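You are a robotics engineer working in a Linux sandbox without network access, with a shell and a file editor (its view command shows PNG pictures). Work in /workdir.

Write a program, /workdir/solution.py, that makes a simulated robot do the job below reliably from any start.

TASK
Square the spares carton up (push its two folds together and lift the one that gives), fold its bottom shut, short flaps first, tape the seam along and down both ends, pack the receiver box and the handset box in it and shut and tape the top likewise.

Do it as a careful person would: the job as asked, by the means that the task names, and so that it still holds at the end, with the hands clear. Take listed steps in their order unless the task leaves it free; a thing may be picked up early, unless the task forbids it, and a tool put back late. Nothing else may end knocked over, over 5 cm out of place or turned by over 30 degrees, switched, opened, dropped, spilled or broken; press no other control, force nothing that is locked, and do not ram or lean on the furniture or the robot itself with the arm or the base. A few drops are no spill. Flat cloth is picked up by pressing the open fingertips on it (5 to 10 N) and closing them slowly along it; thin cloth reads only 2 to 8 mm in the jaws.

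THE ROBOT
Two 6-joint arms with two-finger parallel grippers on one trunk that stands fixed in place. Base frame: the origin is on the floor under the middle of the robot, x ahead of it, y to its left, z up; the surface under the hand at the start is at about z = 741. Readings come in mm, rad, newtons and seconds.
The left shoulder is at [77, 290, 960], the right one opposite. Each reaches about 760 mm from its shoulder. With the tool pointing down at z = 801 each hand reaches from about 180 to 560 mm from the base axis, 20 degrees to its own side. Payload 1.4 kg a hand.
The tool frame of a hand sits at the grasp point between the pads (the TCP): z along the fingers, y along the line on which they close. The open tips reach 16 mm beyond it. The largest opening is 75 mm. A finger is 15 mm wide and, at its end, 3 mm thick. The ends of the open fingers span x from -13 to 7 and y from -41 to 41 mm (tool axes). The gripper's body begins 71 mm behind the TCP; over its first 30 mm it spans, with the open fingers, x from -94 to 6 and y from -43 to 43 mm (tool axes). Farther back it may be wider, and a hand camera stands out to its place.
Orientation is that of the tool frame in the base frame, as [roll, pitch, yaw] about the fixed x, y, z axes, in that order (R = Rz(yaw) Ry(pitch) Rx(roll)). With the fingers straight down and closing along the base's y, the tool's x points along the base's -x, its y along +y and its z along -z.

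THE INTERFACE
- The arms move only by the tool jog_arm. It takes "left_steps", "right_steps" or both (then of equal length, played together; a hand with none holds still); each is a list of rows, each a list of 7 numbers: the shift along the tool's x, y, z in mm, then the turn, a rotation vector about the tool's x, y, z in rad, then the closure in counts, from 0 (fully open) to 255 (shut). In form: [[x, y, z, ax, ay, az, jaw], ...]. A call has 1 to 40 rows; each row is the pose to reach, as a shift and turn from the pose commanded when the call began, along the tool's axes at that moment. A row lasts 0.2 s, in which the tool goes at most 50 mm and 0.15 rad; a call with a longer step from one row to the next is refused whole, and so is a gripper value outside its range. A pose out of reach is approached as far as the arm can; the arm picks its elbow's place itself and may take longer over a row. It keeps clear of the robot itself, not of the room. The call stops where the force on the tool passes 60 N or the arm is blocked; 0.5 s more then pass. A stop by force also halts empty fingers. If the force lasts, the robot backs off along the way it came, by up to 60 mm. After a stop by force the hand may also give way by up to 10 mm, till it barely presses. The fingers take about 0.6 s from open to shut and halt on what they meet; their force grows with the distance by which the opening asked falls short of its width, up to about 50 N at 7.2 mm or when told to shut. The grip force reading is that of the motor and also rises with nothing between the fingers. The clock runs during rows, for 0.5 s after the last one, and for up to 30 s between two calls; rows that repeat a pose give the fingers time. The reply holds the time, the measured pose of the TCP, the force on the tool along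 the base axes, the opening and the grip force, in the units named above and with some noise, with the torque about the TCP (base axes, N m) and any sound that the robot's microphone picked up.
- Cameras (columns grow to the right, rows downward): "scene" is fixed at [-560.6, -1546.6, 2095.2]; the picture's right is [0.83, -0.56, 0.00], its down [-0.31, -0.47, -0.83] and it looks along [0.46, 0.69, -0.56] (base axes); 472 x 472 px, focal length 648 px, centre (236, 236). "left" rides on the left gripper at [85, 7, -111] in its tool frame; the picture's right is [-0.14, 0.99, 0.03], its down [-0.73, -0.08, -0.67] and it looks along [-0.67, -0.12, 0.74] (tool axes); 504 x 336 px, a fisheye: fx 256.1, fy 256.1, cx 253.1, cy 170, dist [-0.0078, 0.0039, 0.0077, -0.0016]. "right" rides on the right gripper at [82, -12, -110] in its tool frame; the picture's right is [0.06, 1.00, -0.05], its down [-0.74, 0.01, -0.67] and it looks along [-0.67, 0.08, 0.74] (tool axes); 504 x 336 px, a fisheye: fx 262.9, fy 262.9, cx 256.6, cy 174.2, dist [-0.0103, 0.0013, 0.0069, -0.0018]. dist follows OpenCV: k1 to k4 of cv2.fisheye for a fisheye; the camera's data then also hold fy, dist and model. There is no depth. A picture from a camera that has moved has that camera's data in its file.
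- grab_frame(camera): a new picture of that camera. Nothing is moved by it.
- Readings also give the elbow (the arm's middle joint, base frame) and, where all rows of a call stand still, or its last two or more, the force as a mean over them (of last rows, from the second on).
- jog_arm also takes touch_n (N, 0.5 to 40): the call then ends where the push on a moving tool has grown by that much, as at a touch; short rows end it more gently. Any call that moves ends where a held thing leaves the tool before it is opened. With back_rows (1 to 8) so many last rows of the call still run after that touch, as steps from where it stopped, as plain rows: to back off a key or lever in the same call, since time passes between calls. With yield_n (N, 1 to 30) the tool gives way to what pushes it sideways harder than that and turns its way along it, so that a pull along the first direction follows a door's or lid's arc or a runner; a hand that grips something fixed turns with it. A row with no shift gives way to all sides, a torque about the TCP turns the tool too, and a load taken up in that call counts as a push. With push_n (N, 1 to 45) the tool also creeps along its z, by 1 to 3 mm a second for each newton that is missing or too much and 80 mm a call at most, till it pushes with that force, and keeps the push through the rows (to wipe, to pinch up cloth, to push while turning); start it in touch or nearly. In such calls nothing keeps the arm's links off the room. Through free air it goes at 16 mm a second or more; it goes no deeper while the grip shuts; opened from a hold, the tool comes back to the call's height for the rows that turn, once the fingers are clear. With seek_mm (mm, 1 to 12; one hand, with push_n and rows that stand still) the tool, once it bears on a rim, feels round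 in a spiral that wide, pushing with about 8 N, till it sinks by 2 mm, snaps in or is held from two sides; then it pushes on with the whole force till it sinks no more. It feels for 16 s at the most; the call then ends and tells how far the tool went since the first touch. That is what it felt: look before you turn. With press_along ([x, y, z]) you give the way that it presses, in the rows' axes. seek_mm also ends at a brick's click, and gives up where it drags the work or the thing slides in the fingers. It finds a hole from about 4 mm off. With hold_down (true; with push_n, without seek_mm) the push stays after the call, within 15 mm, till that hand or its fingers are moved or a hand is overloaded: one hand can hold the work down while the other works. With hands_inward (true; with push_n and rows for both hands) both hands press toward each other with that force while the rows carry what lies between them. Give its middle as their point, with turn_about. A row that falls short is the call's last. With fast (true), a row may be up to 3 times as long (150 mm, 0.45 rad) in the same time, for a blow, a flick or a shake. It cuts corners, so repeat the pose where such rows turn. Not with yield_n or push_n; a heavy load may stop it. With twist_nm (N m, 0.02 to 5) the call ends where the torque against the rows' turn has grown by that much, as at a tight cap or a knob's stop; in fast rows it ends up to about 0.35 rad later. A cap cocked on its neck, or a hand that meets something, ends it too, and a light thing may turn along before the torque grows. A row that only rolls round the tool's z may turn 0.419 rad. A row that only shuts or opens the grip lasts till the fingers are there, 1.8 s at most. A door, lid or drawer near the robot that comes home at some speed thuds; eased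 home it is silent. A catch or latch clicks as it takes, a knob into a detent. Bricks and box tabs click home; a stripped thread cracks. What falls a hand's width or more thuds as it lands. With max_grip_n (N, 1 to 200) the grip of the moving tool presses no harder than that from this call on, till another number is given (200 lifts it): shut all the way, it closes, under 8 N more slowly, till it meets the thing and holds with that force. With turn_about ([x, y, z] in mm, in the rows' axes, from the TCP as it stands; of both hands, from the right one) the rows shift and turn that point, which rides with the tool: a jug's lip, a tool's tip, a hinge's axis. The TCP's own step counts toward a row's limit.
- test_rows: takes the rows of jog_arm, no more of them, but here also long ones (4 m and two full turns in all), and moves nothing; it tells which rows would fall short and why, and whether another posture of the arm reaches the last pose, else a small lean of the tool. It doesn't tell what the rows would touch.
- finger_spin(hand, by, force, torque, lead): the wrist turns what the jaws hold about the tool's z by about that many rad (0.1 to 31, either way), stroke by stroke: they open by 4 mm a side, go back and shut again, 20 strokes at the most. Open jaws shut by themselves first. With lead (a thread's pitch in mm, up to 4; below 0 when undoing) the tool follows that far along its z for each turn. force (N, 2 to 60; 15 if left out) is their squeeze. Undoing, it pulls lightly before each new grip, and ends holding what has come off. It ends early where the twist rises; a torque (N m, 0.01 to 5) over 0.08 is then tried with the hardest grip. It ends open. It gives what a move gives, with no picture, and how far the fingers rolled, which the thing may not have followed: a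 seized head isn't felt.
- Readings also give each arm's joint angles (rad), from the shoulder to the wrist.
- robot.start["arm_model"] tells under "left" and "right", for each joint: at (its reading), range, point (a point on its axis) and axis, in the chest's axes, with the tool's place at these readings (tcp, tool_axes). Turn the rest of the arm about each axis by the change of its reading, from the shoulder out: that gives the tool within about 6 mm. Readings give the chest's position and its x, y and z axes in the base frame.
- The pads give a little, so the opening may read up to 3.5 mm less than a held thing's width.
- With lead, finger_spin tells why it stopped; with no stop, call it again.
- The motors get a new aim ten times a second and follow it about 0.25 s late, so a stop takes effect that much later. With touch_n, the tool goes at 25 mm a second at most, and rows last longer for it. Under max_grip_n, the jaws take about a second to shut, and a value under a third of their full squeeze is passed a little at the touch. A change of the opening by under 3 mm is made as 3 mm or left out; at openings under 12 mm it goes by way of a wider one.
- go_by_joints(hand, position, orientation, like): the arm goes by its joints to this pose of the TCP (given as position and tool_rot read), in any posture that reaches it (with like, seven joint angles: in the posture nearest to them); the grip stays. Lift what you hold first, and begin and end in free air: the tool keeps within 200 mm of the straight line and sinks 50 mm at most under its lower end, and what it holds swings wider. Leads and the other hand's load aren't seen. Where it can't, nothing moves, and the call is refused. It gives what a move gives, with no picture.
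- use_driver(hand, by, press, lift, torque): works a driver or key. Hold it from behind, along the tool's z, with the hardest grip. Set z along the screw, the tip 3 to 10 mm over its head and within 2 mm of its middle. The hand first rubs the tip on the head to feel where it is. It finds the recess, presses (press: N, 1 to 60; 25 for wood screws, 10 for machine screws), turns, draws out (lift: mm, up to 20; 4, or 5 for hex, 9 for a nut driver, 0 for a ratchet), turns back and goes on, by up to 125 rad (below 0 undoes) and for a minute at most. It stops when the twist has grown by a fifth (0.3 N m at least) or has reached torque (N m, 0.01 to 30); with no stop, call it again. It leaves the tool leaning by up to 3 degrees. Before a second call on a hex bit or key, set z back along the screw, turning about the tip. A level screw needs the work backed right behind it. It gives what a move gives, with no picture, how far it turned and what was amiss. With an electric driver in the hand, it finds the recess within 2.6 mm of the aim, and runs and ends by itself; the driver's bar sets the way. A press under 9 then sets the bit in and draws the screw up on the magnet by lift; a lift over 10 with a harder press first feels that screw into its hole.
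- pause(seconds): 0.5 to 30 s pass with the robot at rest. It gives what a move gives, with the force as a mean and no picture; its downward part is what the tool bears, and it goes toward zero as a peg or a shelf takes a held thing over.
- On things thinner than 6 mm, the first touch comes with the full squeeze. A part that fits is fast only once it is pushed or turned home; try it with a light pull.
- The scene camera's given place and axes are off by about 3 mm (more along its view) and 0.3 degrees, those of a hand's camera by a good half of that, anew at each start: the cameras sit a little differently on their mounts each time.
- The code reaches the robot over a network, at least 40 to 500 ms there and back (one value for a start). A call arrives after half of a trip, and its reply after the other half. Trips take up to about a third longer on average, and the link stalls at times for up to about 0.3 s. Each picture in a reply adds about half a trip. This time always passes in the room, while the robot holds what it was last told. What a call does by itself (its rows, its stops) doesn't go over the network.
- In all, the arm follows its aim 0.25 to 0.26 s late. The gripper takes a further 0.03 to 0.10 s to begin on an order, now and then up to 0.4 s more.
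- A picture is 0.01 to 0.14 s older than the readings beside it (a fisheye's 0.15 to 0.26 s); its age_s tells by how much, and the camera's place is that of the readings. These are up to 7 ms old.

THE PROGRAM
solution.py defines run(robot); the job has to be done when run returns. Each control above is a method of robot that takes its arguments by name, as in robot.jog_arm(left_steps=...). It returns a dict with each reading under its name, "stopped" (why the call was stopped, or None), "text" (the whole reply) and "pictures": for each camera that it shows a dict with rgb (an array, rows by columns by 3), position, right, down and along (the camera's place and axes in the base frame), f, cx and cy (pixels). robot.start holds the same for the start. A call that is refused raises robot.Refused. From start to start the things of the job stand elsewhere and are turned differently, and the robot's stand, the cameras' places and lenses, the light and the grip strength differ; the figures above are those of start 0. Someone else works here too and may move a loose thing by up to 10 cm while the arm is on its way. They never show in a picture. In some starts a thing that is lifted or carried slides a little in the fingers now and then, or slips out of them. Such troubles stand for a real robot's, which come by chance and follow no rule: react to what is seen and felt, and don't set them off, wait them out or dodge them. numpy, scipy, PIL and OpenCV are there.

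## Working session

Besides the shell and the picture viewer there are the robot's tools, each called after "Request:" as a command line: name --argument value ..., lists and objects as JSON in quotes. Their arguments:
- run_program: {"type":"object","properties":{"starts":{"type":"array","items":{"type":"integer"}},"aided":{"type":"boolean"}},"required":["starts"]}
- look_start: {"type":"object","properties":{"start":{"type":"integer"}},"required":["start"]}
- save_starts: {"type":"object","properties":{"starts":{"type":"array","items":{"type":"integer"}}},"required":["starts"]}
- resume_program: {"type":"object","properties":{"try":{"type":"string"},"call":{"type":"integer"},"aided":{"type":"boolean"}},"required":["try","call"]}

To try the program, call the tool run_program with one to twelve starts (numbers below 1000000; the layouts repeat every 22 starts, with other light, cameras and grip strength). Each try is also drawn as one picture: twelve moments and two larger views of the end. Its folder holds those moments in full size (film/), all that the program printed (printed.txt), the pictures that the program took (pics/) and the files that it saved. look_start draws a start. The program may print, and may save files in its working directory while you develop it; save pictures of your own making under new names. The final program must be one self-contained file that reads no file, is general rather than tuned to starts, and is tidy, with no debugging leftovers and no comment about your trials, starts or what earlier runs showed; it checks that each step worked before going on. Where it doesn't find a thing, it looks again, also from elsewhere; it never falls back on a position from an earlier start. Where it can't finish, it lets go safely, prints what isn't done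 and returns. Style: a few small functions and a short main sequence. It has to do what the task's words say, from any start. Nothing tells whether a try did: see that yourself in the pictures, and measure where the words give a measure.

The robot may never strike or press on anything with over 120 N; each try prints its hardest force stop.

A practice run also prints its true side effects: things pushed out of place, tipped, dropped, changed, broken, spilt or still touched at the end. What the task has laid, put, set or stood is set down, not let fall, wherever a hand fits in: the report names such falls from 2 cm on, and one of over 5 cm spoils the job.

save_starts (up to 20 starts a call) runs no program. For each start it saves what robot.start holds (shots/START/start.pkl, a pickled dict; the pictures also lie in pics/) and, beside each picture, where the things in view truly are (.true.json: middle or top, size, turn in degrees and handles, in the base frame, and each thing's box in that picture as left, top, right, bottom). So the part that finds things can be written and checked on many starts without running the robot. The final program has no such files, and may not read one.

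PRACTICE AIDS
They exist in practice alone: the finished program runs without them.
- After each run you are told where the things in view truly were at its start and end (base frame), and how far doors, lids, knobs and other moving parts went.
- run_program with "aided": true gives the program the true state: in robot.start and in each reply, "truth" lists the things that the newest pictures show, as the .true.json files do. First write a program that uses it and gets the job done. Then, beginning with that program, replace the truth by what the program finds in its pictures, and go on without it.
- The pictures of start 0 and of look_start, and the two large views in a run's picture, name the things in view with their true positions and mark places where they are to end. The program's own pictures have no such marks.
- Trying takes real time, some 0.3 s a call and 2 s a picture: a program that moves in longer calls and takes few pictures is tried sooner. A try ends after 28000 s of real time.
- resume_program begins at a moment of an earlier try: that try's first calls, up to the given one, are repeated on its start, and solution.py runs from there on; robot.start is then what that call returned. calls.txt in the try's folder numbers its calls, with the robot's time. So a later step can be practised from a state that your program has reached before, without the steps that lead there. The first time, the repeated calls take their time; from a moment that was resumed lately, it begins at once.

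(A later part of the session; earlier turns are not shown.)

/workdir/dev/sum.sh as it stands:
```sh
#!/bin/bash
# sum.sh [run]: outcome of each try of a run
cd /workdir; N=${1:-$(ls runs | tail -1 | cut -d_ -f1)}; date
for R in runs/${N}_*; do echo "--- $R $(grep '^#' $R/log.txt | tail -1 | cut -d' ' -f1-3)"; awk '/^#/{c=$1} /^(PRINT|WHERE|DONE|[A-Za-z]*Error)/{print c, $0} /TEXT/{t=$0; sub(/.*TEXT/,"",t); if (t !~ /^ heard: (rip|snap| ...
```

Request:
run_program --starts '[138,139,140,141,142,143,144,145,146,147]' --aided true

```text
start 138: the program ran to its end; ended at 853 s after 484 calls; force stops 0; side effects: none; picture: runs/107_start138/film.png
truly, at the start (base frame, mm): spares carton middle [492.0, -257.0, 735.0], turned -92.0 degrees; receiver box middle [612.0, -33.0, 752.0], turned 74.0 degrees; spares carton inside top [448.0, -255.0, 807.0], turned -92.0 degrees; handset box middle [620.0, 138.0, 749.0], turned 0.0 degrees; spares carton left bottom flap middle [411.0, -223.0, 741.0], turned to 0.0 degrees (shut 90.0, open 0.0); spares carton front bottom flap middle [406.0, -253.0, 735.0], turned to 0.0 degrees (shut 90.0, open 0.0); spares carton back bottom flap middle [400.0, -393.0, 744.0], turned to 0.0 degrees (shut 90.0, open 0.0); spares carton left wall middle [493.0, -226.0, 741.0], turned to 2.0 degrees (shut 90.0, open 0.0); spares carton back wall middle [486.0, -396.0, 744.0], turned to 178.0 degrees (shut 90.0, open 0.0); spares carton left top flap middle [576.0, -230.0, 741.0], turned to 0.0 degrees (shut 90.0, open 0.0); spares carton front top flap middle [578.0, -260.0, 735.0], turned to 0.0 degrees (shut 90.0, open 0.0); spares carton back top flap middle [573.0, -400.0, 744.0], turned to 0.0 degrees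 (shut 90.0, open 0.0)
truly, at the end (base frame, mm): spares carton middle [441.0, 10.0, 735.0], turned -88.0 degrees; receiver box middle [647.0, 351.0, 752.0], turned 2.0 degrees; spares carton inside top [396.0, 8.0, 807.0], turned -88.0 degrees; handset box middle [481.0, 345.0, 749.0], turned 3.0 degrees; spares carton right bottom flap middle [365.0, -163.0, 738.0], turned to -0.0 degrees (shut 90.0, open 0.0); spares carton back bottom flap middle [360.0, -133.0, 744.0], turned to 0.0 degrees (shut 90.0, open 0.0); spares carton right wall middle [447.0, -160.0, 738.0], turned to 2.0 degrees (shut 90.0, open 0.0); spares carton back wall middle [446.0, -130.0, 744.0], turned to 178.0 degrees (shut 90.0, open 0.0); spares carton back top flap middle [532.0, -126.0, 743.0], turned to 0.5 degrees (shut 90.0, open 0.0); spares carton front bottom flap middle [354.0, 7.0, 735.0], turned to -1.2 degrees (shut 90.0, open 0.0)
truly, parts that move: spares carton left bottom flap turns from 90 (shut) to 0 (open) degrees: 0 at the start, 0 to 1.6 on the way, 1.6 at the end; spares carton front bottom flap turns from 90 (shut) to 0 (open) degrees: 0 at the start, -1.2 to 0 on the way, -1.2 at the end; spares carton back bottom flap turns from 90 (shut) to 0 (open) degrees: 0 at the start, 0 to 0 on the way, 0 at the end; spares carton left wall turns from 90 (shut) to 0 (open) degrees: 2 at the start, 2 to 2 on the way, 2 at the end; spares carton back wall turns from 90 (shut) to 0 (open) degrees: 178 at the start, 178 to 178 on the way, 178 at the end; spares carton left top flap turns from 90 (shut) to 0 (open) degrees: 0 at the start, 0 to 0 on the way, 0 at the end; spares carton front top flap turns from 90 (shut) to 0 (open) degrees: 0 at the start, 0 to 0.1 on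 the way, 0.1 at the end; spares carton back top flap turns from 90 (shut) to 0 (open) degrees: 0 at the start, 0 to 0.5 on the way, 0.5 at the end

start 139: the program ran to its end; ended at 1503 s after 584 calls; force stops 0; side effects: none; picture: runs/107_start139/film.png
truly, at the start (base frame, mm): spares carton middle [390.0, -77.0, 741.0], turned -94.0 degrees; receiver box middle [427.0, 192.0, 757.0], turned -82.0 degrees; spares carton inside top [346.0, -74.0, 813.0], turned -94.0 degrees; handset box middle [577.0, 160.0, 754.0], turned -27.0 degrees; spares carton back bottom flap middle [294.0, -210.0, 750.0], turned to 0.0 degrees (shut 90.0, open 0.0); spares carton front bottom flap middle [304.0, -71.0, 741.0], turned to 0.0 degrees (shut 90.0, open 0.0); spares carton left bottom flap middle [310.0, -41.0, 747.0], turned to 0.0 degrees (shut 90.0, open 0.0); spares carton back wall middle [380.0, -216.0, 750.0], turned to 178.0 degrees (shut 90.0, open 0.0); spares carton left wall middle [392.0, -47.0, 747.0], turned to 2.0 degrees (shut 90.0, open 0.0); spares carton back top flap middle [466.0, -222.0, 750.0], turned to 0.0 degrees (shut 90.0, open 0.0); spares carton front top flap middle [476.0, -83.0, 741.0], turned to 0.0 degrees (shut 90.0, open 0.0); spares carton left top flap middle [475.0, -53.0, 747.0], turned to 0.0 degrees (shut 90.0, open 0.0)
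truly, at the end (base frame, mm): spares carton middle [503.0, -29.0, 792.0], turned -36.0 degrees; blue tape gun middle [592.0, -573.0, 768.0], turned 44.0 degrees
truly, parts that move: spares carton back bottom flap turns from 90 (shut) to 0 (open) degrees: 0 at the start, 0 to 90.6 on the way, 90.4 at the end; spares carton front bottom flap turns from 90 (shut) to 0 (open) degrees: 0 at the start, -0.7 to 90.5 on the way, 90.1 at the end; spares carton left bottom flap turns from 90 (shut) to 0 (open) degrees: 0 at the start, 0 to 144.8 on the way, 89.8 at the end; spares carton back wall turns from 90 (shut) to 0 (open) degrees: 178 at the start, 45 to 178 on the way, 91.8 at the end; spares carton left wall turns from 90 (shut) to 0 (open) degrees: 2 at the start, 2 to 135 on the way, 88.2 at the end; spares carton back top flap turns from 90 (shut) to 0 (open) degrees: 0 at the start, -11 to 90.4 on the way, 90.3 at the end; spares carton front top flap turns from 90 (shut) to 0 (open) degrees: 0 at the start, -8.5 to 90.4 on the way, 90.3 at the end; spares carton left top flap turns from 90 (shut) to 0 (open) degrees: 0 at the start, -72.9 to 149.6 on the way, 90.4 at the end

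start 140: the program ran to its end; ended at 1188 s after 449 calls; force stops 0; side effects: none; picture: runs/107_start140/film.png
truly, at the start (base frame, mm): spares carton middle [463.0, -204.0, 738.0], turned -98.0 degrees; receiver box middle [382.0, 45.0, 755.0], turned 90.0 degrees; spares carton inside top [419.0, -197.0, 809.0], turned -98.0 degrees; handset box middle [602.0, -14.0, 752.0], turned -68.0 degrees; spares carton front bottom flap middle [377.0, -191.0, 738.0], turned to 0.0 degrees (shut 90.0, open 0.0); spares carton left bottom flap middle [386.0, -162.0, 744.0], turned to 0.0 degrees (shut 90.0, open 0.0); spares carton back bottom flap middle [357.0, -330.0, 746.0], turned to 0.0 degrees (shut 90.0, open 0.0); spares carton left wall middle [467.0, -174.0, 744.0], turned to 2.0 degrees (shut 90.0, open 0.0); spares carton back wall middle [442.0, -342.0, 746.0], turned to 178.0 degrees (shut 90.0, open 0.0); spares carton left top flap middle [549.0, -186.0, 744.0], turned to 0.0 degrees (shut 90.0, open 0.0); spares carton front top flap middle [548.0, -217.0, 738.0], turned to 0.0 degrees (shut 90.0, open 0.0); spares carton back top flap middle [528.0, -355.0, 746.0], turned to 0.0 degrees (shut 90.0, open 0.0); blue tape gun middle [559.0, -583.0, 765.0], turned 40.0 degrees
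truly, at the end (base frame, mm): spares carton middle [508.0, -37.0, 788.0], turned -36.0 degrees; blue tape gun middle [562.0, -588.0, 765.0], turned 37.0 degrees
truly, parts that move: spares carton front bottom flap turns from 90 (shut) to 0 (open) degrees: 0 at the start, -0.2 to 90.5 on the way, 90 at the end; spares carton left bottom flap turns from 90 (shut) to 0 (open) degrees: 0 at the start, 0 to 155.1 on the way, 89.7 at the end; spares carton back bottom flap turns from 90 (shut) to 0 (open) degrees: 0 at the start, 0 to 90.4 on the way, 90 at the end; spares carton left wall turns from 90 (shut) to 0 (open) degrees: 2 at the start, 2 to 135 on the way, 89.1 at the end; spares carton back wall turns from 90 (shut) to 0 (open) degrees: 178 at the start, 45 to 178 on the way, 90.9 at the end; spares carton left top flap turns from 90 (shut) to 0 (open) degrees: 0 at the start, -73.3 to 155.3 on the way, 93.9 at the end; spares carton front top flap turns from 90 (shut) to 0 (open) degrees: 0 at the start, -9.5 to 90.6 on the way, 90.6 at the end; spares carton back top flap turns from 90 (shut) to 0 (open) degrees: 0 at the start, -12.3 to 90.6 on the way, 90.5 at the end

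start 141: the program ran to its end; ended at 2128 s after 832 calls; force stops 0; side effects: sp gun is still touched; picture: runs/107_start141/film.png
truly, at the start (base frame, mm): spares carton middle [450.0, -85.0, 744.0], turned -69.0 degrees; receiver box middle [386.0, 134.0, 759.0], turned -41.0 degrees; spares carton inside top [408.0, -101.0, 816.0], turned -69.0 degrees; handset box middle [598.0, 100.0, 756.0], turned 53.0 degrees; spares carton front bottom flap middle [369.0, -116.0, 744.0], turned to 0.0 degrees (shut 90.0, open 0.0); spares carton back bottom flap middle [420.0, -247.0, 753.0], turned to 0.0 degrees (shut 90.0, open 0.0); spares carton left bottom flap middle [362.0, -87.0, 750.0], turned to 0.0 degrees (shut 90.0, open 0.0); spares carton right bottom flap middle [435.0, -273.0, 746.0], turned to -0.0 degrees (shut 90.0, open 0.0); spares carton back wall middle [501.0, -215.0, 753.0], turned to 178.0 degrees (shut 90.0, open 0.0); spares carton left wall middle [439.0, -57.0, 750.0], turned to 2.0 degrees (shut 90.0, open 0.0); spares carton right wall middle [512.0, -243.0, 746.0], turned to 2.0 degrees (shut 90.0, open 0.0); spares carton left top flap middle [515.0, -27.0, 750.0], turned to 0.0 degrees (shut 90.0, open 0.0); spares carton front top flap middle [530.0, -53.0, 744.0], turned to 0.0 degrees (shut 90.0, open 0.0); spares carton back top flap middle [581.0, -184.0, 753.0], turned to 0.0 degrees (shut 90.0, open 0.0); spares carton right top flap middle [588.0, -213.0, 746.0], turned to -0.0 degrees (shut 90.0, open 0.0); blue tape gun middle [591.0, -473.0, 771.0], turned -16.0 degrees
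truly, at the end (base frame, mm): spares carton middle [509.0, -35.0, 795.0], turned -37.0 degrees; blue tape gun middle [275.0, -397.0, 814.0], turned -4.0 degrees; spares carton back wall middle [427.0, -153.0, 795.0], turned to 92.8 degrees (shut 90.0, open 0.0); spares carton back top flap middle [448.0, -125.0, 845.0], turned to 90.3 degrees (shut 90.0, open 0.0); spares carton left top flap middle [416.0, -53.0, 841.0], turned to 90.4 degrees (shut 90.0, open 0.0); spares carton right top flap middle [519.0, -135.0, 841.0], turned to 90.0 degrees (shut 90.0, open 0.0); spares carton left wall middle [387.0, -32.0, 795.0], turned to 87.2 degrees (shut 90.0, open 0.0); spares carton right wall middle [549.0, -156.0, 795.0], turned to 87.2 degrees (shut 90.0, open 0.0); spares carton front top flap middle [487.0, -63.0, 845.0], turned to 90.3 degrees (shut 90.0, open 0.0)
truly, parts that move: spares carton front bottom flap turns from 90 (shut) to 0 (open) degrees: 0 at the start, -0.7 to 90.4 on the way, 90 at the end; spares carton back bottom flap turns from 90 (shut) to 0 (open) degrees: 0 at the start, 0 to 90.5 on the way, 90 at the end; spares carton left bottom flap turns from 90 (shut) to 0 (open) degrees: 0 at the start, 0 to 151.1 on the way, 89.7 at the end; spares carton right bottom flap turns from 90 (shut) to 0 (open) degrees: -0 at the start, -0.1 to 157.5 on the way, 89.7 at the end; spares carton back wall turns from 90 (shut) to 0 (open) degrees: 178 at the start, 45 to 178 on the way, 92.8 at the end; spares carton left wall turns from 90 (shut) to 0 (open) degrees: 2 at the start, 2 to 135 on the way, 87.2 at the end; spares carton right wall turns from 90 (shut) to 0 (open) degrees: 2 at the start, 2 to 135 on the way, 87.2 at the end; spares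 carton left top flap turns from 90 (shut) to 0 (open) degrees: 0 at the start, -68.1 to 149.7 on the way, 90.4 at the end

start 142: the program ran to its end; ended at 1281 s after 469 calls; force stops 0; side effects: none; picture: runs/107_start142/film.png
truly, at the start (base frame, mm): spares carton middle [491.0, -192.0, 737.0], turned -87.0 degrees; receiver box middle [450.0, 197.0, 755.0], turned -121.0 degrees; spares carton inside top [446.0, -194.0, 809.0], turned -87.0 degrees; handset box middle [440.0, 0.0, 751.0], turned -95.0 degrees; spares carton left bottom flap middle [406.0, -167.0, 743.0], turned to 0.0 degrees (shut 90.0, open 0.0); spares carton front bottom flap middle [404.0, -197.0, 737.0], turned to 0.0 degrees (shut 90.0, open 0.0); spares carton back bottom flap middle [412.0, -337.0, 746.0], turned to 0.0 degrees (shut 90.0, open 0.0); spares carton left wall middle [489.0, -162.0, 743.0], turned to 2.0 degrees (shut 90.0, open 0.0); spares carton right bottom flap middle [418.0, -366.0, 739.0], turned to -0.0 degrees (shut 90.0, open 0.0); spares carton back wall middle [499.0, -332.0, 746.0], turned to 178.0 degrees (shut 90.0, open 0.0); spares carton right wall middle [500.0, -362.0, 739.0], turned to 2.0 degrees (shut 90.0, open 0.0); spares carton left top flap middle [571.0, -157.0, 743.0], turned to 0.0 degrees (shut 90.0, open 0.0); spares carton front top flap middle [577.0, -187.0, 737.0], turned to 0.0 degrees (shut 90.0, open 0.0); spares carton back top flap middle [585.0, -327.0, 746.0], turned to 0.0 degrees (shut 90.0, open 0.0); spares carton right top flap middle [583.0, -357.0, 739.0], turned to -0.0 degrees (shut 90.0, open 0.0)
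truly, at the end (base frame, mm): spares carton middle [518.0, -40.0, 788.0], turned -34.0 degrees; blue tape gun middle [577.0, -634.0, 764.0], turned 42.0 degrees
truly, parts that move: spares carton left bottom flap turns from 90 (shut) to 0 (open) degrees: 0 at the start, 0 to 157.8 on the way, 89.7 at the end; spares carton front bottom flap turns from 90 (shut) to 0 (open) degrees: 0 at the start, -1 to 90.5 on the way, 90 at the end; spares carton back bottom flap turns from 90 (shut) to 0 (open) degrees: 0 at the start, 0 to 90.4 on the way, 90 at the end; spares carton left wall turns from 90 (shut) to 0 (open) degrees: 2 at the start, 2 to 135 on the way, 89.3 at the end; spares carton right bottom flap turns from 90 (shut) to 0 (open) degrees: -0 at the start, -0 to 153.5 on the way, 89.7 at the end; spares carton back wall turns from 90 (shut) to 0 (open) degrees: 178 at the start, 45 to 178 on the way, 90.7 at the end; spares carton right wall turns from 90 (shut) to 0 (open) degrees: 2 at the start, 2 to 135 on the way, 89.3 at the end; spares carton left top flap turns from 90 (shut) to 0 (open) degrees: 0 at the start, -77 to 146.1 on the way, 90 at the end

start 143: the program ran to its end; ended at 1233 s after 437 calls; force stops 0; side effects: none; picture: runs/107_start143/film.png
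truly, at the start (base frame, mm): spares carton middle [513.0, -141.0, 742.0], turned -122.0 degrees; receiver box middle [459.0, 185.0, 758.0], turned -13.0 degrees; spares carton inside top [476.0, -117.0, 813.0], turned -122.0 degrees; handset box middle [582.0, 79.0, 755.0], turned 7.0 degrees; spares carton right bottom flap middle [353.0, -241.0, 744.0], turned to -0.0 degrees (shut 90.0, open 0.0); spares carton right wall middle [423.0, -285.0, 744.0], turned to 2.0 degrees (shut 90.0, open 0.0); spares carton back bottom flap middle [366.0, -214.0, 750.0], turned to 0.0 degrees (shut 90.0, open 0.0); spares carton back wall middle [439.0, -259.0, 750.0], turned to 178.0 degrees (shut 90.0, open 0.0); spares carton right top flap middle [493.0, -329.0, 744.0], turned to -0.0 degrees (shut 90.0, open 0.0); spares carton back top flap middle [512.0, -305.0, 750.0], turned to 0.0 degrees (shut 90.0, open 0.0); blue tape gun middle [607.0, -515.0, 769.0], turned -9.0 degrees
truly, at the end (base frame, mm): spares carton middle [511.0, -42.0, 792.0], turned -36.0 degrees; blue tape gun middle [607.0, -515.0, 769.0], turned -9.0 degrees; spares carton back wall middle [428.0, -159.0, 792.0], turned to 90.7 degrees (shut 90.0, open 0.0); spares carton right wall middle [552.0, -161.0, 792.0], turned to 89.3 degrees (shut 90.0, open 0.0); spares carton right top flap middle [523.0, -140.0, 837.0], turned to 92.6 degrees (shut 90.0, open 0.0); spares carton back top flap middle [449.0, -131.0, 843.0], turned to 90.5 degrees (shut 90.0, open 0.0); spares carton back bottom flap middle [449.0, -131.0, 742.0], turned to 90.0 degrees (shut 90.0, open 0.0); spares carton front top flap middle [490.0, -71.0, 843.0], turned to 90.5 degrees (shut 90.0, open 0.0)
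truly, parts that move: spares carton right bottom flap turns from 90 (shut) to 0 (open) degrees: -0 at the start, -0 to 151.9 on the way, 89.7 at the end; spares carton right wall turns from 90 (shut) to 0 (open) degrees: 2 at the start, 2 to 102.4 on the way, 89.3 at the end; spares carton back bottom flap turns from 90 (shut) to 0 (open) degrees: 0 at the start, -0.9 to 90.4 on the way, 90 at the end; spares carton back wall turns from 90 (shut) to 0 (open) degrees: 178 at the start, 45 to 178 on the way, 90.7 at the end; spares carton right top flap turns from 90 (shut) to 0 (open) degrees: -0 at the start, -69.9 to 139.3 on the way, 92.6 at the end; spares carton back top flap turns from 90 (shut) to 0 (open) degrees: 0 at the start, -12.5 to 90.6 on the way, 90.5 at the end; spares carton front bottom flap turns from 90 (shut) to 0 (open) degrees: 0 at the start, -2.5 to 90.5 on the way, 90 at the end; spares carton left bottom flap turns from 90 (shut) to 0 (open) degrees: 0 at the start, 0 to 150.8 on the way, 89.7 at the end

start 144: the program ran to its end; ended at 1398 s after 564 calls; force stops 0; side effects: none; picture: runs/107_start144/film.png
truly, at the start (base frame, mm): spares carton middle [524.0, -95.0, 732.0], turned -111.0 degrees; receiver box middle [343.0, 121.0, 747.0], turned 98.0 degrees; spares carton inside top [483.0, -78.0, 804.0], turned -111.0 degrees; handset box middle [472.0, 122.0, 745.0], turned 85.0 degrees; spares carton back bottom flap middle [393.0, -194.0, 741.0], turned to 0.0 degrees (shut 90.0, open 0.0); spares carton right bottom flap middle [386.0, -223.0, 735.0], turned to -0.0 degrees (shut 90.0, open 0.0); spares carton back wall middle [474.0, -225.0, 741.0], turned to 178.0 degrees (shut 90.0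, open 0.0); spares carton right wall middle [463.0, -253.0, 735.0], turned to 2.0 degrees (shut 90.0, open 0.0); spares carton front bottom flap middle [444.0, -63.0, 732.0], turned to 0.0 degrees (shut 90.0, open 0.0); spares carton left bottom flap middle [459.0, -37.0, 738.0], turned to 0.0 degrees (shut 90.0, open 0.0); spares carton left wall middle [535.0, -67.0, 738.0], turned to 2.0 degrees (shut 90.0, open 0.0); spares carton back top flap middle [554.0, -256.0, 741.0], turned to 0.0 degrees (shut 90.0, open 0.0); spares carton front top flap middle [605.0, -126.0, 732.0], turned to 0.0 degrees (shut 90.0, open 0.0); spares carton left top flap middle [612.0, -97.0, 738.0], turned to 0.0 degrees (shut 90.0, open 0.0); blue tape gun middle [518.0, -531.0, 759.0], turned 52.0 degrees
truly, at the end (base frame, mm): spares carton middle [507.0, -37.0, 783.0], turned -38.0 degrees; blue tape gun middle [519.0, -529.0, 759.0], turned 53.0 degrees
truly, parts that move: spares carton back bottom flap turns from 90 (shut) to 0 (open) degrees: 0 at the start, 0 to 90.4 on the way, 90.3 at the end; spares carton right bottom flap turns from 90 (shut) to 0 (open) degrees: -0 at the start, -0 to 149.8 on the way, 89.7 at the end; spares carton back wall turns from 90 (shut) to 0 (open) degrees: 178 at the start, 45 to 178 on the way, 92.8 at the end; spares carton right wall turns from 90 (shut) to 0 (open) degrees: 2 at the start, 2 to 135 on the way, 87.2 at the end; spares carton front bottom flap turns from 90 (shut) to 0 (open) degrees: 0 at the start, -0.9 to 90.4 on the way, 90 at the end; spares carton left bottom flap turns from 90 (shut) to 0 (open) degrees: 0 at the start, 0 to 152.3 on the way, 89.7 at the end; spares carton left wall turns from 90 (shut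) to 0 (open) degrees: 2 at the start, 2 to 135 on the way, 87.2 at the end; spares carton back top flap turns from 90 (shut) to 0 (open) degrees: 0 at the start, -13 to 90.4 on the way, 90.3 at the end

start 145: the program ran to its end; ended at 2703 s after 1109 calls; force stops 0; side effects: none; picture: runs/107_start145/film.png
truly, at the start (base frame, mm): spares carton middle [424.0, -281.0, 746.0], turned 25.0 degrees; receiver box middle [518.0, -39.0, 761.0], turned 68.0 degrees; spares carton inside top [442.0, -321.0, 817.0], turned 25.0 degrees; handset box middle [356.0, -39.0, 758.0], turned -100.0 degrees; spares carton left wall middle [396.0, -293.0, 752.0], turned to 2.0 degrees (shut 90.0, open 0.0); spares carton left top flap middle [362.0, -218.0, 752.0], turned to 0.0 degrees (shut 90.0, open 0.0); spares carton left bottom flap middle [431.0, -368.0, 752.0], turned to 0.0 degrees (shut 90.0, open 0.0); spares carton front top flap middle [388.0, -202.0, 746.0], turned to 0.0 degrees (shut 90.0, open 0.0); spares carton front bottom flap middle [460.0, -359.0, 746.0], turned to 0.0 degrees (shut 90.0, open 0.0); spares carton back wall middle [551.0, -222.0, 754.0], turned to 178.0 degrees (shut 90.0, open 0.0); spares carton back top flap middle [515.0, -144.0, 754.0], turned to 0.0 degrees (shut 90.0, open 0.0); spares carton back bottom flap middle [587.0, -301.0, 754.0], turned to 0.0 degrees (shut 90.0, open 0.0); blue tape gun middle [443.0, -619.0, 773.0], turned 30.0 degrees; spares carton right top flap middle [544.0, -135.0, 748.0], turned to -0.0 degrees (shut 90.0, open 0.0)
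truly, at the end (base frame, mm): spares carton middle [520.0, -27.0, 796.0], turned -42.0 degrees; spares carton back top flap middle [453.0, -111.0, 847.0], turned to 90.3 degrees (shut 90.0, open 0.0)
truly, parts that move: spares carton left wall turns from 90 (shut) to 0 (open) degrees: 2 at the start, 2 to 135 on the way, 87.5 at the end; spares carton left top flap turns from 90 (shut) to 0 (open) degrees: 0 at the start, -74.2 to 152 on the way, 91.8 at the end; spares carton left bottom flap turns from 90 (shut) to 0 (open) degrees: 0 at the start, 0 to 149.7 on the way, 89.7 at the end; spares carton front top flap turns from 90 (shut) to 0 (open) degrees: 0 at the start, -9.3 to 90.4 on the way, 90.4 at the end; spares carton front bottom flap turns from 90 (shut) to 0 (open) degrees: 0 at the start, -0.8 to 90.4 on the way, 90 at the end; spares carton back wall turns from 90 (shut) to 0 (open) degrees: 178 at the start, 45 to 178 on the way, 92.5 at the end; spares carton back top flap turns from 90 (shut) to 0 (open) degrees: 0 at the start, -12.3 to 90.4 on the way, 90.3 at the end; spares carton back bottom flap turns from 90 (shut) to 0 (open) degrees: 0 at the start, 0 to 90.4 on the way, 90 at the end

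start 146: the program ran to its end; ended at 1308 s after 502 calls; force stops 0; side effects: none; picture: runs/107_start146/film.png
truly, at the start (base frame, mm): receiver box middle [475.0, 101.0, 751.0], turned -59.0 degrees; spares carton inside top [383.0, -64.0, 806.0], turned -108.0 degrees; handset box middle [638.0, 96.0, 748.0], turned -160.0 degrees; spares carton back bottom flap middle [300.0, -185.0, 743.0], turned to 0.0 degrees (shut 90.0, open 0.0); spares carton left bottom flap middle [356.0, -24.0, 740.0], turned to 0.0 degrees (shut 90.0, open 0.0); spares carton front bottom flap middle [343.0, -51.0, 734.0], turned to 0.0 degrees (shut 90.0, open 0.0); spares carton back wall middle [383.0, -211.0, 743.0], turned to 178.0 degrees (shut 90.0, open 0.0); spares carton left wall middle [434.0, -49.0, 740.0], turned to 2.0 degrees (shut 90.0, open 0.0); spares carton back top flap middle [465.0, -237.0, 743.0], turned to 0.0 degrees (shut 90.0, open 0.0); spares carton front top flap middle [507.0, -104.0, 734.0], turned to 0.0 degrees (shut 90.0, open 0.0); spares carton left top flap middle [513.0, -74.0, 740.0], turned to 0.0 degrees (shut 90.0, open 0.0)
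truly, at the end (base frame, mm): spares carton middle [508.0, -35.0, 785.0], turned -41.0 degrees; blue tape gun middle [481.0, -533.0, 761.0], turned 45.0 degrees
truly, parts that move: spares carton back bottom flap turns from 90 (shut) to 0 (open) degrees: 0 at the start, 0 to 90.4 on the way, 90 at the end; spares carton left bottom flap turns from 90 (shut) to 0 (open) degrees: 0 at the start, 0 to 155.9 on the way, 89.7 at the end; spares carton front bottom flap turns from 90 (shut) to 0 (open) degrees: 0 at the start, -0.5 to 90.5 on the way, 90 at the end; spares carton back wall turns from 90 (shut) to 0 (open) degrees: 178 at the start, 45 to 178 on the way, 91.2 at the end; spares carton left wall turns from 90 (shut) to 0 (open) degrees: 2 at the start, 2 to 135 on the way, 88.8 at the end; spares carton back top flap turns from 90 (shut) to 0 (open) degrees: 0 at the start, -12.1 to 90.4 on the way, 90.3 at the end; spares carton front top flap turns from 90 (shut) to 0 (open) degrees: 0 at the start, -9.9 to 90.3 on the way, 90.3 at the end; spares carton left top flap turns from 90 (shut) to 0 (open) degrees: 0 at the start, -80.6 to 146.9 on the way, 90.2 at the end

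start 147: the program ran to its end; ended at 1235 s after 437 calls; force stops 0; side effects: none; picture: runs/107_start147/film.png
truly, at the start (base frame, mm): spares carton middle [449.0, -185.0, 737.0], turned -76.0 degrees; receiver box middle [375.0, 235.0, 754.0], turned 150.0 degrees; spares carton inside top [406.0, -196.0, 809.0], turned -76.0 degrees; handset box middle [457.0, 122.0, 751.0], turned 174.0 degrees; spares carton left bottom flap middle [362.0, -176.0, 743.0], turned to 0.0 degrees (shut 90.0, open 0.0); spares carton front bottom flap middle [365.0, -206.0, 737.0], turned to 0.0 degrees (shut 90.0, open 0.0); spares carton back bottom flap middle [399.0, -342.0, 746.0], turned to 0.0 degrees (shut 90.0, open 0.0); spares carton left wall middle [442.0, -156.0, 743.0], turned to 2.0 degrees (shut 90.0, open 0.0); spares carton back wall middle [483.0, -321.0, 746.0], turned to 178.0 degrees (shut 90.0, open 0.0); spares carton left top flap middle [522.0, -136.0, 743.0], turned to 0.0 degrees (shut 90.0, open 0.0); spares carton front top flap middle [533.0, -164.0, 737.0], turned to 0.0 degrees (shut 90.0, open 0.0); spares carton back top flap middle [567.0, -300.0, 746.0], turned to 0.0 degrees (shut 90.0, open 0.0); blue tape gun middle [523.0, -564.0, 764.0], turned 6.0 degrees
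truly, at the end (base frame, mm): spares carton middle [509.0, -40.0, 788.0], turned -38.0 degrees; blue tape gun middle [527.0, -563.0, 764.0], turned 6.0 degrees; spares carton back wall middle [423.0, -155.0, 788.0], turned to 91.2 degrees (shut 90.0, open 0.0)
truly, parts that move: spares carton left bottom flap turns from 90 (shut) to 0 (open) degrees: 0 at the start, 0 to 151.6 on the way, 89.7 at the end; spares carton front bottom flap turns from 90 (shut) to 0 (open) degrees: 0 at the start, -0.6 to 90.4 on the way, 90 at the end; spares carton back bottom flap turns from 90 (shut) to 0 (open) degrees: 0 at the start, 0 to 90.4 on the way, 90 at the end; spares carton left wall turns from 90 (shut) to 0 (open) degrees: 2 at the start, 2 to 135 on the way, 88.8 at the end; spares carton back wall turns from 90 (shut) to 0 (open) degrees: 178 at the start, 45 to 178 on the way, 91.2 at the end; spares carton left top flap turns from 90 (shut) to 0 (open) degrees: 0 at the start, -75.3 to 155.1 on the way, 93.8 at the end; spares carton front top flap turns from 90 (shut) to 0 (open) degrees: 0 at the start, -8.8 to 90.5 on the way, 90.5 at the end; spares carton back top flap turns from 90 (shut) to 0 (open) degrees: 0 at the start, -13.3 to 90.6 on the way, 90.5 at the end
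```

```bash
cd /workdir && dev/sum.sh 107 | grep -v "stops so far: [0-9]*, the hardest at [0-9]* N$" | cut -c1-190; ps aux | grep -c mem.log
```

```text
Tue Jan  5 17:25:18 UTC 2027
--- runs/107_start138 #484 carry 852
#106 PRINT Trouble: the tape gun is not in the fingers.
#106 WHERE move_gun:carry(rig, right, gun, within_reach(right, gun, gun.spot), d carry:take(rig, hand, thing, lambda: aims()[0]) take:check(-10 < hand.width() - thing.across < 22, f"the {thi
#160 PRINT Trouble: the tape gun is out of reach.
#160 WHERE move_gun:carry(rig, right, gun, within_reach(right, gun, gun.spot), d carry:take(rig, hand, thing, lambda: aims()[0]) take:aim = straddle(rig, hand, thing, grip) straddle:rig.swin
#214 PRINT Trouble: the tape gun is out of reach.
#214 WHERE move_gun:carry(rig, right, gun, within_reach(right, gun, gun.spot), d carry:take(rig, hand, thing, lambda: aims()[0]) take:aim = straddle(rig, hand, thing, grip) straddle:rig.swin
#268 PRINT Trouble: the tape gun is out of reach.
#268 WHERE move_gun:carry(rig, right, gun, within_reach(right, gun, gun.spot), d carry:take(rig, hand, thing, lambda: aims()[0]) take:aim = straddle(rig, hand, thing, grip) straddle:rig.swin
#322 PRINT Trouble: the tape gun is out of reach.
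#322 WHERE move_gun:carry(rig, right, gun, within_reach(right, gun, gun.spot), d carry:take(rig, hand, thing, lambda: aims()[0]) take:aim = straddle(rig, hand, thing, grip) straddle:rig.swin
#376 PRINT Trouble: the tape gun is out of reach.
#376 WHERE move_gun:carry(rig, right, gun, within_reach(right, gun, gun.spot), d carry:take(rig, hand, thing, lambda: aims()[0]) take:aim = straddle(rig, hand, thing, grip) straddle:rig.swin
#430 PRINT Trouble: the tape gun is out of reach.
#430 WHERE move_gun:carry(rig, right, gun, within_reach(right, gun, gun.spot), d carry:take(rig, hand, thing, lambda: aims()[0]) take:aim = straddle(rig, hand, thing, grip) straddle:rig.swin
#484 PRINT Trouble: the tape gun is out of reach.
#484 WHERE move_gun:carry(rig, right, gun, within_reach(right, gun, gun.spot), d carry:take(rig, hand, thing, lambda: aims()[0]) take:aim = straddle(rig, hand, thing, grip) straddle:rig.swin
#484 RuntimeError: enough
--- runs/107_start139 #582 release 1502
#57 PRINT Trouble: the receiver box is not where it was.
#57 WHERE park:carry(rig, rig.left, box, free_spot(rig, box, near)) carry:take(rig, hand, thing, lambda: aims()[0]) take:aim = straddle(rig, hand, thing, grip) straddle:check(in_sight(hand, 
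#382 lay_in  stopped in row 8 (left hand): the held thing left the tool; the commanded pose is now the measured one
#384 PRINT Trouble: a move was stopped.
#384 WHERE pack:lay_in(rig, box, 2 * before - 1) lay_in:rig.move({left: left.aim.shifted(210 * Z)})
#582 DONE 431 MB
--- runs/107_start140 #447 release 1188
#447 DONE 365 MB
--- runs/107_start141 #831 take 2128
#433 put  stopped in row 10 (right hand): the held thing left the tool; the commanded pose is now the measured one
#435 PRINT Trouble: a move was stopped.
#435 WHERE move_gun:carry(rig, right, gun, within_reach(right, gun, spot)) carry:put(rig, hand, aims()[1]) put:rig.swing({hand: aim.shifted(70 * Z, width=0)}) swing:self.move(paths, speed, r
#503 PRINT Trouble: the tape gun is not in the fingers.
#503 WHERE move_gun:roll_gun(rig) roll_gun:take(rig, right, gun, lambda: reachable_grips(right, gun, gu take:check(-10 < hand.width() - thing.across < 22, f"the {thing.n
#557 PRINT Trouble: the tape gun is out of reach.
#557 WHERE move_gun:carry(rig, right, gun, within_reach(right, gun, gun.spot), d carry:take(rig, hand, thing, lambda: aims()[0]) take:aim = straddle(rig, hand, thing, grip) straddle:rig.swin
#561 let_go  heard: thud
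#611 PRINT Trouble: the tape gun is not where it was.
#611 WHERE move_gun:roll_gun(rig) roll_gun:take(rig, right, gun, lambda: reachable_grips(right, gun, gu take:aim = straddle(rig, hand, thing, grip) straddle:check(in_sight(hand, thing, (30, 
#666 PRINT Trouble: the tape gun is not where it was.
#666 WHERE move_gun:roll_gun(rig) roll_gun:take(rig, right, gun, lambda: reachable_grips(right, gun, gu take:aim = straddle(rig, hand, thing, grip) straddle:check(in_sight(hand, thing, (30, 
#721 PRINT Trouble: the tape gun is not where it was.
#721 WHERE move_gun:roll_gun(rig) roll_gun:take(rig, right, gun, lambda: reachable_grips(right, gun, gu take:aim = straddle(rig, hand, thing, grip) straddle:check(in_sight(hand, thing, (30, 
#776 PRINT Trouble: the tape gun is not where it was.
#776 WHERE move_gun:roll_gun(rig) roll_gun:take(rig, right, gun, lambda: reachable_grips(right, gun, gu take:aim = straddle(rig, hand, thing, grip) straddle:check(in_sight(hand, thing, (30, 
#831 PRINT Trouble: the tape gun is not where it was.
#831 WHERE move_gun:roll_gun(rig) roll_gun:take(rig, right, gun, lambda: reachable_grips(right, gun, gu take:aim = straddle(rig, hand, thing, grip) straddle:check(in_sight(hand, thing, (30, 
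#831 RuntimeError: enough
--- runs/107_start142 #467 release 1280
#467 DONE 374 MB
--- runs/107_start143 #435 release 1232
#435 DONE 360 MB
--- runs/107_start144 #562 release 1398
#57 PRINT Trouble: the receiver box is not where it was.
#57 WHERE park:carry(rig, rig.left, box, free_spot(rig, box, near)) carry:take(rig, hand, thing, lambda: aims()[0]) take:aim = straddle(rig, hand, thing, grip) straddle:check(in_sight(hand, 
#372 lay_in  stopped in row 6 (left hand): the held thing left the tool; the commanded pose is now the measured one
#374 PRINT Trouble: a move was stopped.
#374 WHERE pack:lay_in(rig, box, 2 * before - 1) lay_in:rig.move({left: left.aim.shifted(210 * Z)})
#562 DONE 419 MB
--- runs/107_start145 #1105 see_carton 2698
#242 PRINT Trouble: the tape does not hold.
#242 WHERE tape:check(see_flaps(rig, top, 62, 62, 28)[2] > 70 and is_taped(r
#399 PRINT Trouble: the receiver box is not in the fingers.
#399 WHERE pack:lay_in(rig, box, 2 * before - 1) lay_in:take(rig, left, box, grip) take:check(-10 < hand.width() - thing.across < 22, f"the {thing.n
#608 PRINT Trouble: the tape does not hold.
#608 WHERE tape:check(see_flaps(rig, top, 62, 62, 28)[2] > 70 and is_taped(r
#705 PRINT Trouble: the tape does not hold.
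#705 WHERE tape:check(see_flaps(rig, top, 62, 62, 28)[2] > 70 and is_taped(r
#802 PRINT Trouble: the tape does not hold.
#802 WHERE tape:check(see_flaps(rig, top, 62, 62, 28)[2] > 70 and is_taped(r
#899 PRINT Trouble: the tape does not hold.
#899 WHERE tape:check(see_flaps(rig, top, 62, 62, 28)[2] > 70 and is_taped(r
#996 PRINT Trouble: the tape does not hold.
#996 WHERE tape:check(see_flaps(rig, top, 62, 62, 28)[2] > 70 and is_taped(r
#1105 PRINT Trouble: the tape does not hold.
#1105 WHERE tape:check(see_flaps(rig, top, 62, 62, 28)[2] > 70 and is_taped(r
#1105 RuntimeError: enough
--- runs/107_start146 #500 release 1307
#429 put  stopped in row 4 (right hand): the held thing left the tool; the commanded pose is now the measured one
#431 PRINT Trouble: a move was stopped.
#431 WHERE put_back:put(rig, hand, hand.taken_at) put:rig.move({hand: [aim.shifted(30 * Z, width=0), aim.shifted(-
#500 DONE 427 MB
--- runs/107_start147 #435 release 1234
#435 DONE 357 MB
1
```

```bash
cd /workdir && cat dev/handle.py
```

```text
ASIDE = 15, -10, 5, 75, 0, 0
PARKING, BESIDE_WORK, BETWEEN_HANDS = (420, 350), (440, 230), (420, -20)
GUN_SPOT, ROLLING_SPOT = (475, -540, 48), (535, -520, 60)
DRAG_TILT = 68


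def grips(hand, thing, spots, most_tilt=20):
    """Aims for one and the same grip on the thing at two spots, with the hand as upright as can be."""
    def at(x, y, yaw, half, lean, along):
        p = [x, y, hand.rig.table] + turn(Z, yaw) @ (thing.grip + along * X)
        for tilt in sorted(range(-most_tilt, most_tilt + 1, 4), key=abs):
            aim = Aim(p, turn(heading(yaw), tilt) @ pointing(yaw, lean, half), 75, at=0 * Z)
            if hand.room(aim.shifted(15 * Z)) > 5:
                return abs(tilt) + abs(lean) / 4 + abs(along), aim
        return np.inf, None

    if thing is hand.rig.gun:
        # The more the hand leans over the tape roll, the farther back it has to grip.
        ways = [(0, lean, min(0, lean - 10)) for lean in range(-20, 41, 10)]
    else:
        ends, alongs = ([0], (-42, 42)) if most_tilt == DRAG_TILT else ((0, 180), [0])
        ways = itertools.product(ends, range(-50, 51, 10), alongs)
    options = [(*at(*spots[0], half, *way), *at(*(spots[1] + end * Z), half, *way)) for end, *way in ways for half in (0, 180)]
    return min(options, key=lambda option: sum(option[::2]))[1::2]


def reachable_grips(hand, thing, spot, most_tilt=20):
    pair = grips(hand, thing, (thing.spot, spot), most_tilt)
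    check(all(pair), f"the {thing.name} is out of reach")
    return pair


def looking_at(hand, grip):
    """An aim from which the camera sees the grip's place. The elbow stays bent, since a straight arm reads badly."""
    joints = hand.joints(hand.eased(grip.shifted(grip.R @ [40, 0, -120] + 25 * Z)))
    p, R = forward(hand.shoulder, joints + max(0, -40 - joints[2]) * np.array([0, -0.5, 1, -0.5, 0, 0]))
    return grip.but(p=p, R=R)


def in_sight(hand, thing, within):
    """Whether the hand's camera finds the thing. A box is sized anew, since its shaded sides show badly from afar."""
    *size, height = np.ptp(thing.solids[0], axis=0)
    shape = (lambda *size: cuboid(*size, height), np.add(size, 4), (10, 10)) if thing in hand.rig.boxes else ()
    return thing.locate([View(hand)], within, *shape) is not None


def straddle(rig, hand, thing, grip):
    """Look at the thing from close by, and lower the open fingers round it to the aim that `grip` then gives.

    If a finger lands on the thing, look again and aim a little aside.
    """
    for aside in (0, 7, -7):
        rig.swing({hand: looking_at(hand, grip())}, rest=SETTLING)
        check(in_sight(hand, thing, (30, 30, 15)), f"the {thing.name} is not where it was")
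        aim = grip()
        aim = aim.shifted(aside * aim.R[:, 1] * np.sign(aim.R[:, 1] @ (hand.shoulder[0] - aim.p)))
        rig.swing({hand: aim.back(90).shifted(25 * Z)})
        rig.move({hand: [aim.back(45), aim]}, rest=2)
        if hand.off() < 15:
            return aim
        rig.move({hand: [aim.back(45), aim.back(90).shifted(25 * Z)]})
    raise Trouble(f"the fingers do not get round the {thing.name}")


def grasp(rig, hand, force):
    rig.play({hand: [hand.aim.but(width=0)] * 6}, max_grip_n=force)


def take(rig, hand, thing, grip):
    aim = straddle(rig, hand, thing, grip)
    grasp(rig, hand, thing.force)
    check(-10 < hand.width() - thing.across < 22, f"the {thing.name} is not in the fingers")
    hand.weight, hand.weight_at, hand.taken_at = thing.weight, (thing.at(z=25) - aim.p) @ aim.R, aim


def release(rig, hand, aim):
    hand.weight = 0
    rig.move({hand: aim}, rest=3)
    rig.move({hand: [aim.back(45), looking_at(hand, aim)]}, rest=SETTLING)


def put(rig, hand, aim):
    """Set what the hand holds down by this aim."""
    rig.swing({hand: aim.shifted(70 * Z, width=0)})
    rig.move({hand: [aim.shifted(30 * Z, width=0), aim.shifted(-2 * Z, width=0)]})
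    release(rig, hand, aim)


def carry(rig, hand, thing, spot, drag=False):
    """Carry the thing to the spot, or drag it there with the hand aslant, which reaches farther."""
    def aims():
        pair = reachable_grips(hand, thing, spot, DRAG_TILT if drag else 20)
        aslant = max(pair, key=lambda aim: aim.R[2, 2])
        return [aim.shifted(4 * Z, R=aslant.R, width=min(75, thing.across + 32)) for aim in pair] if drag else pair

    if thing.is_at(spot, 20):
        return
    rig.swing({other: posture(other, ASIDE) for other in rig.hands if other is not hand})
    take(rig, hand, thing, lambda: aims()[0])
    if drag:
        rig.move({hand: aims()[1].but(width=0)}, 60)
        release(rig, hand, aims()[1])
    else:
        rig.move({hand: hand.aim.shifted(70 * Z)})
        put(rig, hand, aims()[1])
    thing.put_at(spot)
    check(in_sight(hand, thing, (50, 50, 30)), f"the {thing.name} is not where it was put")


def within_reach(hand, gun, place):
    """The place, or one so much nearer to the gun's spot that the hand can lift the gun from it."""
    spots = (place + mm * heading(bearing(np.subtract(GUN_SPOT, place))) for mm in (0, *range(60, 360, 30)))
    return next((spot for spot in spots if all(grips(hand, gun, (spot, spot), 8))), place)


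def roll_gun(rig):
    """Give a gun that rests on a wrong side a quarter turn: take it from above and set it down with the hand aslant."""
    right, gun = rig.right, rig.gun
    take(rig, right, gun, lambda: reachable_grips(right, gun, gun.spot)[0])
    rig.move({right: right.aim.shifted(90 * Z)})
    on_gun = (turn(Z, gun.yaw) @ gun.R).T @ right.taken_at.R
    gun.lay(gun.roll - 90)
    gun.put_at(ROLLING_SPOT)
    R = turn(Z, gun.yaw) @ turn(X, 16) @ gun.R @ on_gun
    put(rig, right, Aim(gun.at(*gun.grip) + 16 * Z, R, 70, at=0 * Z))
    look_round(rig)


def move_gun(rig, spot):
    right, gun = rig.right, rig.gun
    for _ in GUN_RESTS:
        carry(rig, right, gun, within_reach(right, gun, gun.spot), drag=True)
        if not gun.roll:
            break
        roll_gun(rig)
    check(not gun.roll, "the tape gun rests on a wrong side")
    carry(rig, right, gun, within_reach(right, gun, spot))
    if not gun.is_at(spot, 35, 180):
        carry(rig, right, gun, (*spot[:2], gun.yaw), drag=True)


def free_spot(rig, box, near):
    """The spot nearest to this point where the box lies on the table, clear of its edges and the other things."""
    free = rig.top.copy()
    for other in set(rig.things) - {box}:
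        free[other.covers(15)] = 0
    fits = cv2.filter2D(1 - free, -1, footprint(box.solids, 0, 10)) < 0.5
    check(fits.any(), "there is no room on the table")
    return min(BENCH[fits], key=lambda p: np.linalg.norm(p[:2] - near) + 10 * max(0, near[1] - 30 - p[1]))


def park(rig, box, near):
    """Put the box near this point on the left. The right hand passes it on if the left cannot grip it well."""
    def lifts(hand):
        return all(grips(hand, box, (box.spot, between), 8))

    def tilt(hand):
        aim, _ = grips(hand, box, (box.spot, box.spot), DRAG_TILT)
        return abs(aim.R[2, 1]) if aim else 1

    between = free_spot(rig, box, BETWEEN_HANDS)
    for _ in range(3):
        if not any(map(lifts, rig.hands)):
            hand = min(rig.hands, key=tilt)
            carry(rig, hand, box, box.spot + 80 * unit((hand.shoulder[0] - box.p) * (X + Y)), drag=True)
    if lifts(rig.right) and not lifts(rig.left):
        carry(rig, rig.right, box, between)
    carry(rig, rig.left, box, free_spot(rig, box, near))


def put_back(rig, hand):
    if hand.weight:
        put(rig, hand, hand.taken_at)


def let_go(rig):
    """Take the hands off the work, and put back what they carry."""
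    for hand in rig.hands:
        hand.weight *= hand.width() > 8
        aim = hand.now().but(push=0 * Z, width=0 if hand.weight else max(hand.width(), 20))
        rig.move({hand: aim}, rest=2)
        aim = aim.back(0 if hand.weight else 30)
        rig.move({hand: [aim, aim.shifted(max(0, rig.table + 270 - aim.tip[2]) * Z)]})
    for hand in rig.hands:
        if hand.weight:
            rig.swing({hand: hand.taken_at.shifted((hand.aim.p - hand.taken_at.p - 100) * Z, width=0)})
            put(rig, hand, hand.taken_at)


def look_round(rig):
    """Find the tape gun and the boxes anew, wherever they have got to."""
    views = look(rig, SURVEY[::-1])
    find_gun(rig, views)
    for box in rig.things[2:]:
        if not measure(rig, box, views):
            box.search(views)
            measure(rig, box, views)
```

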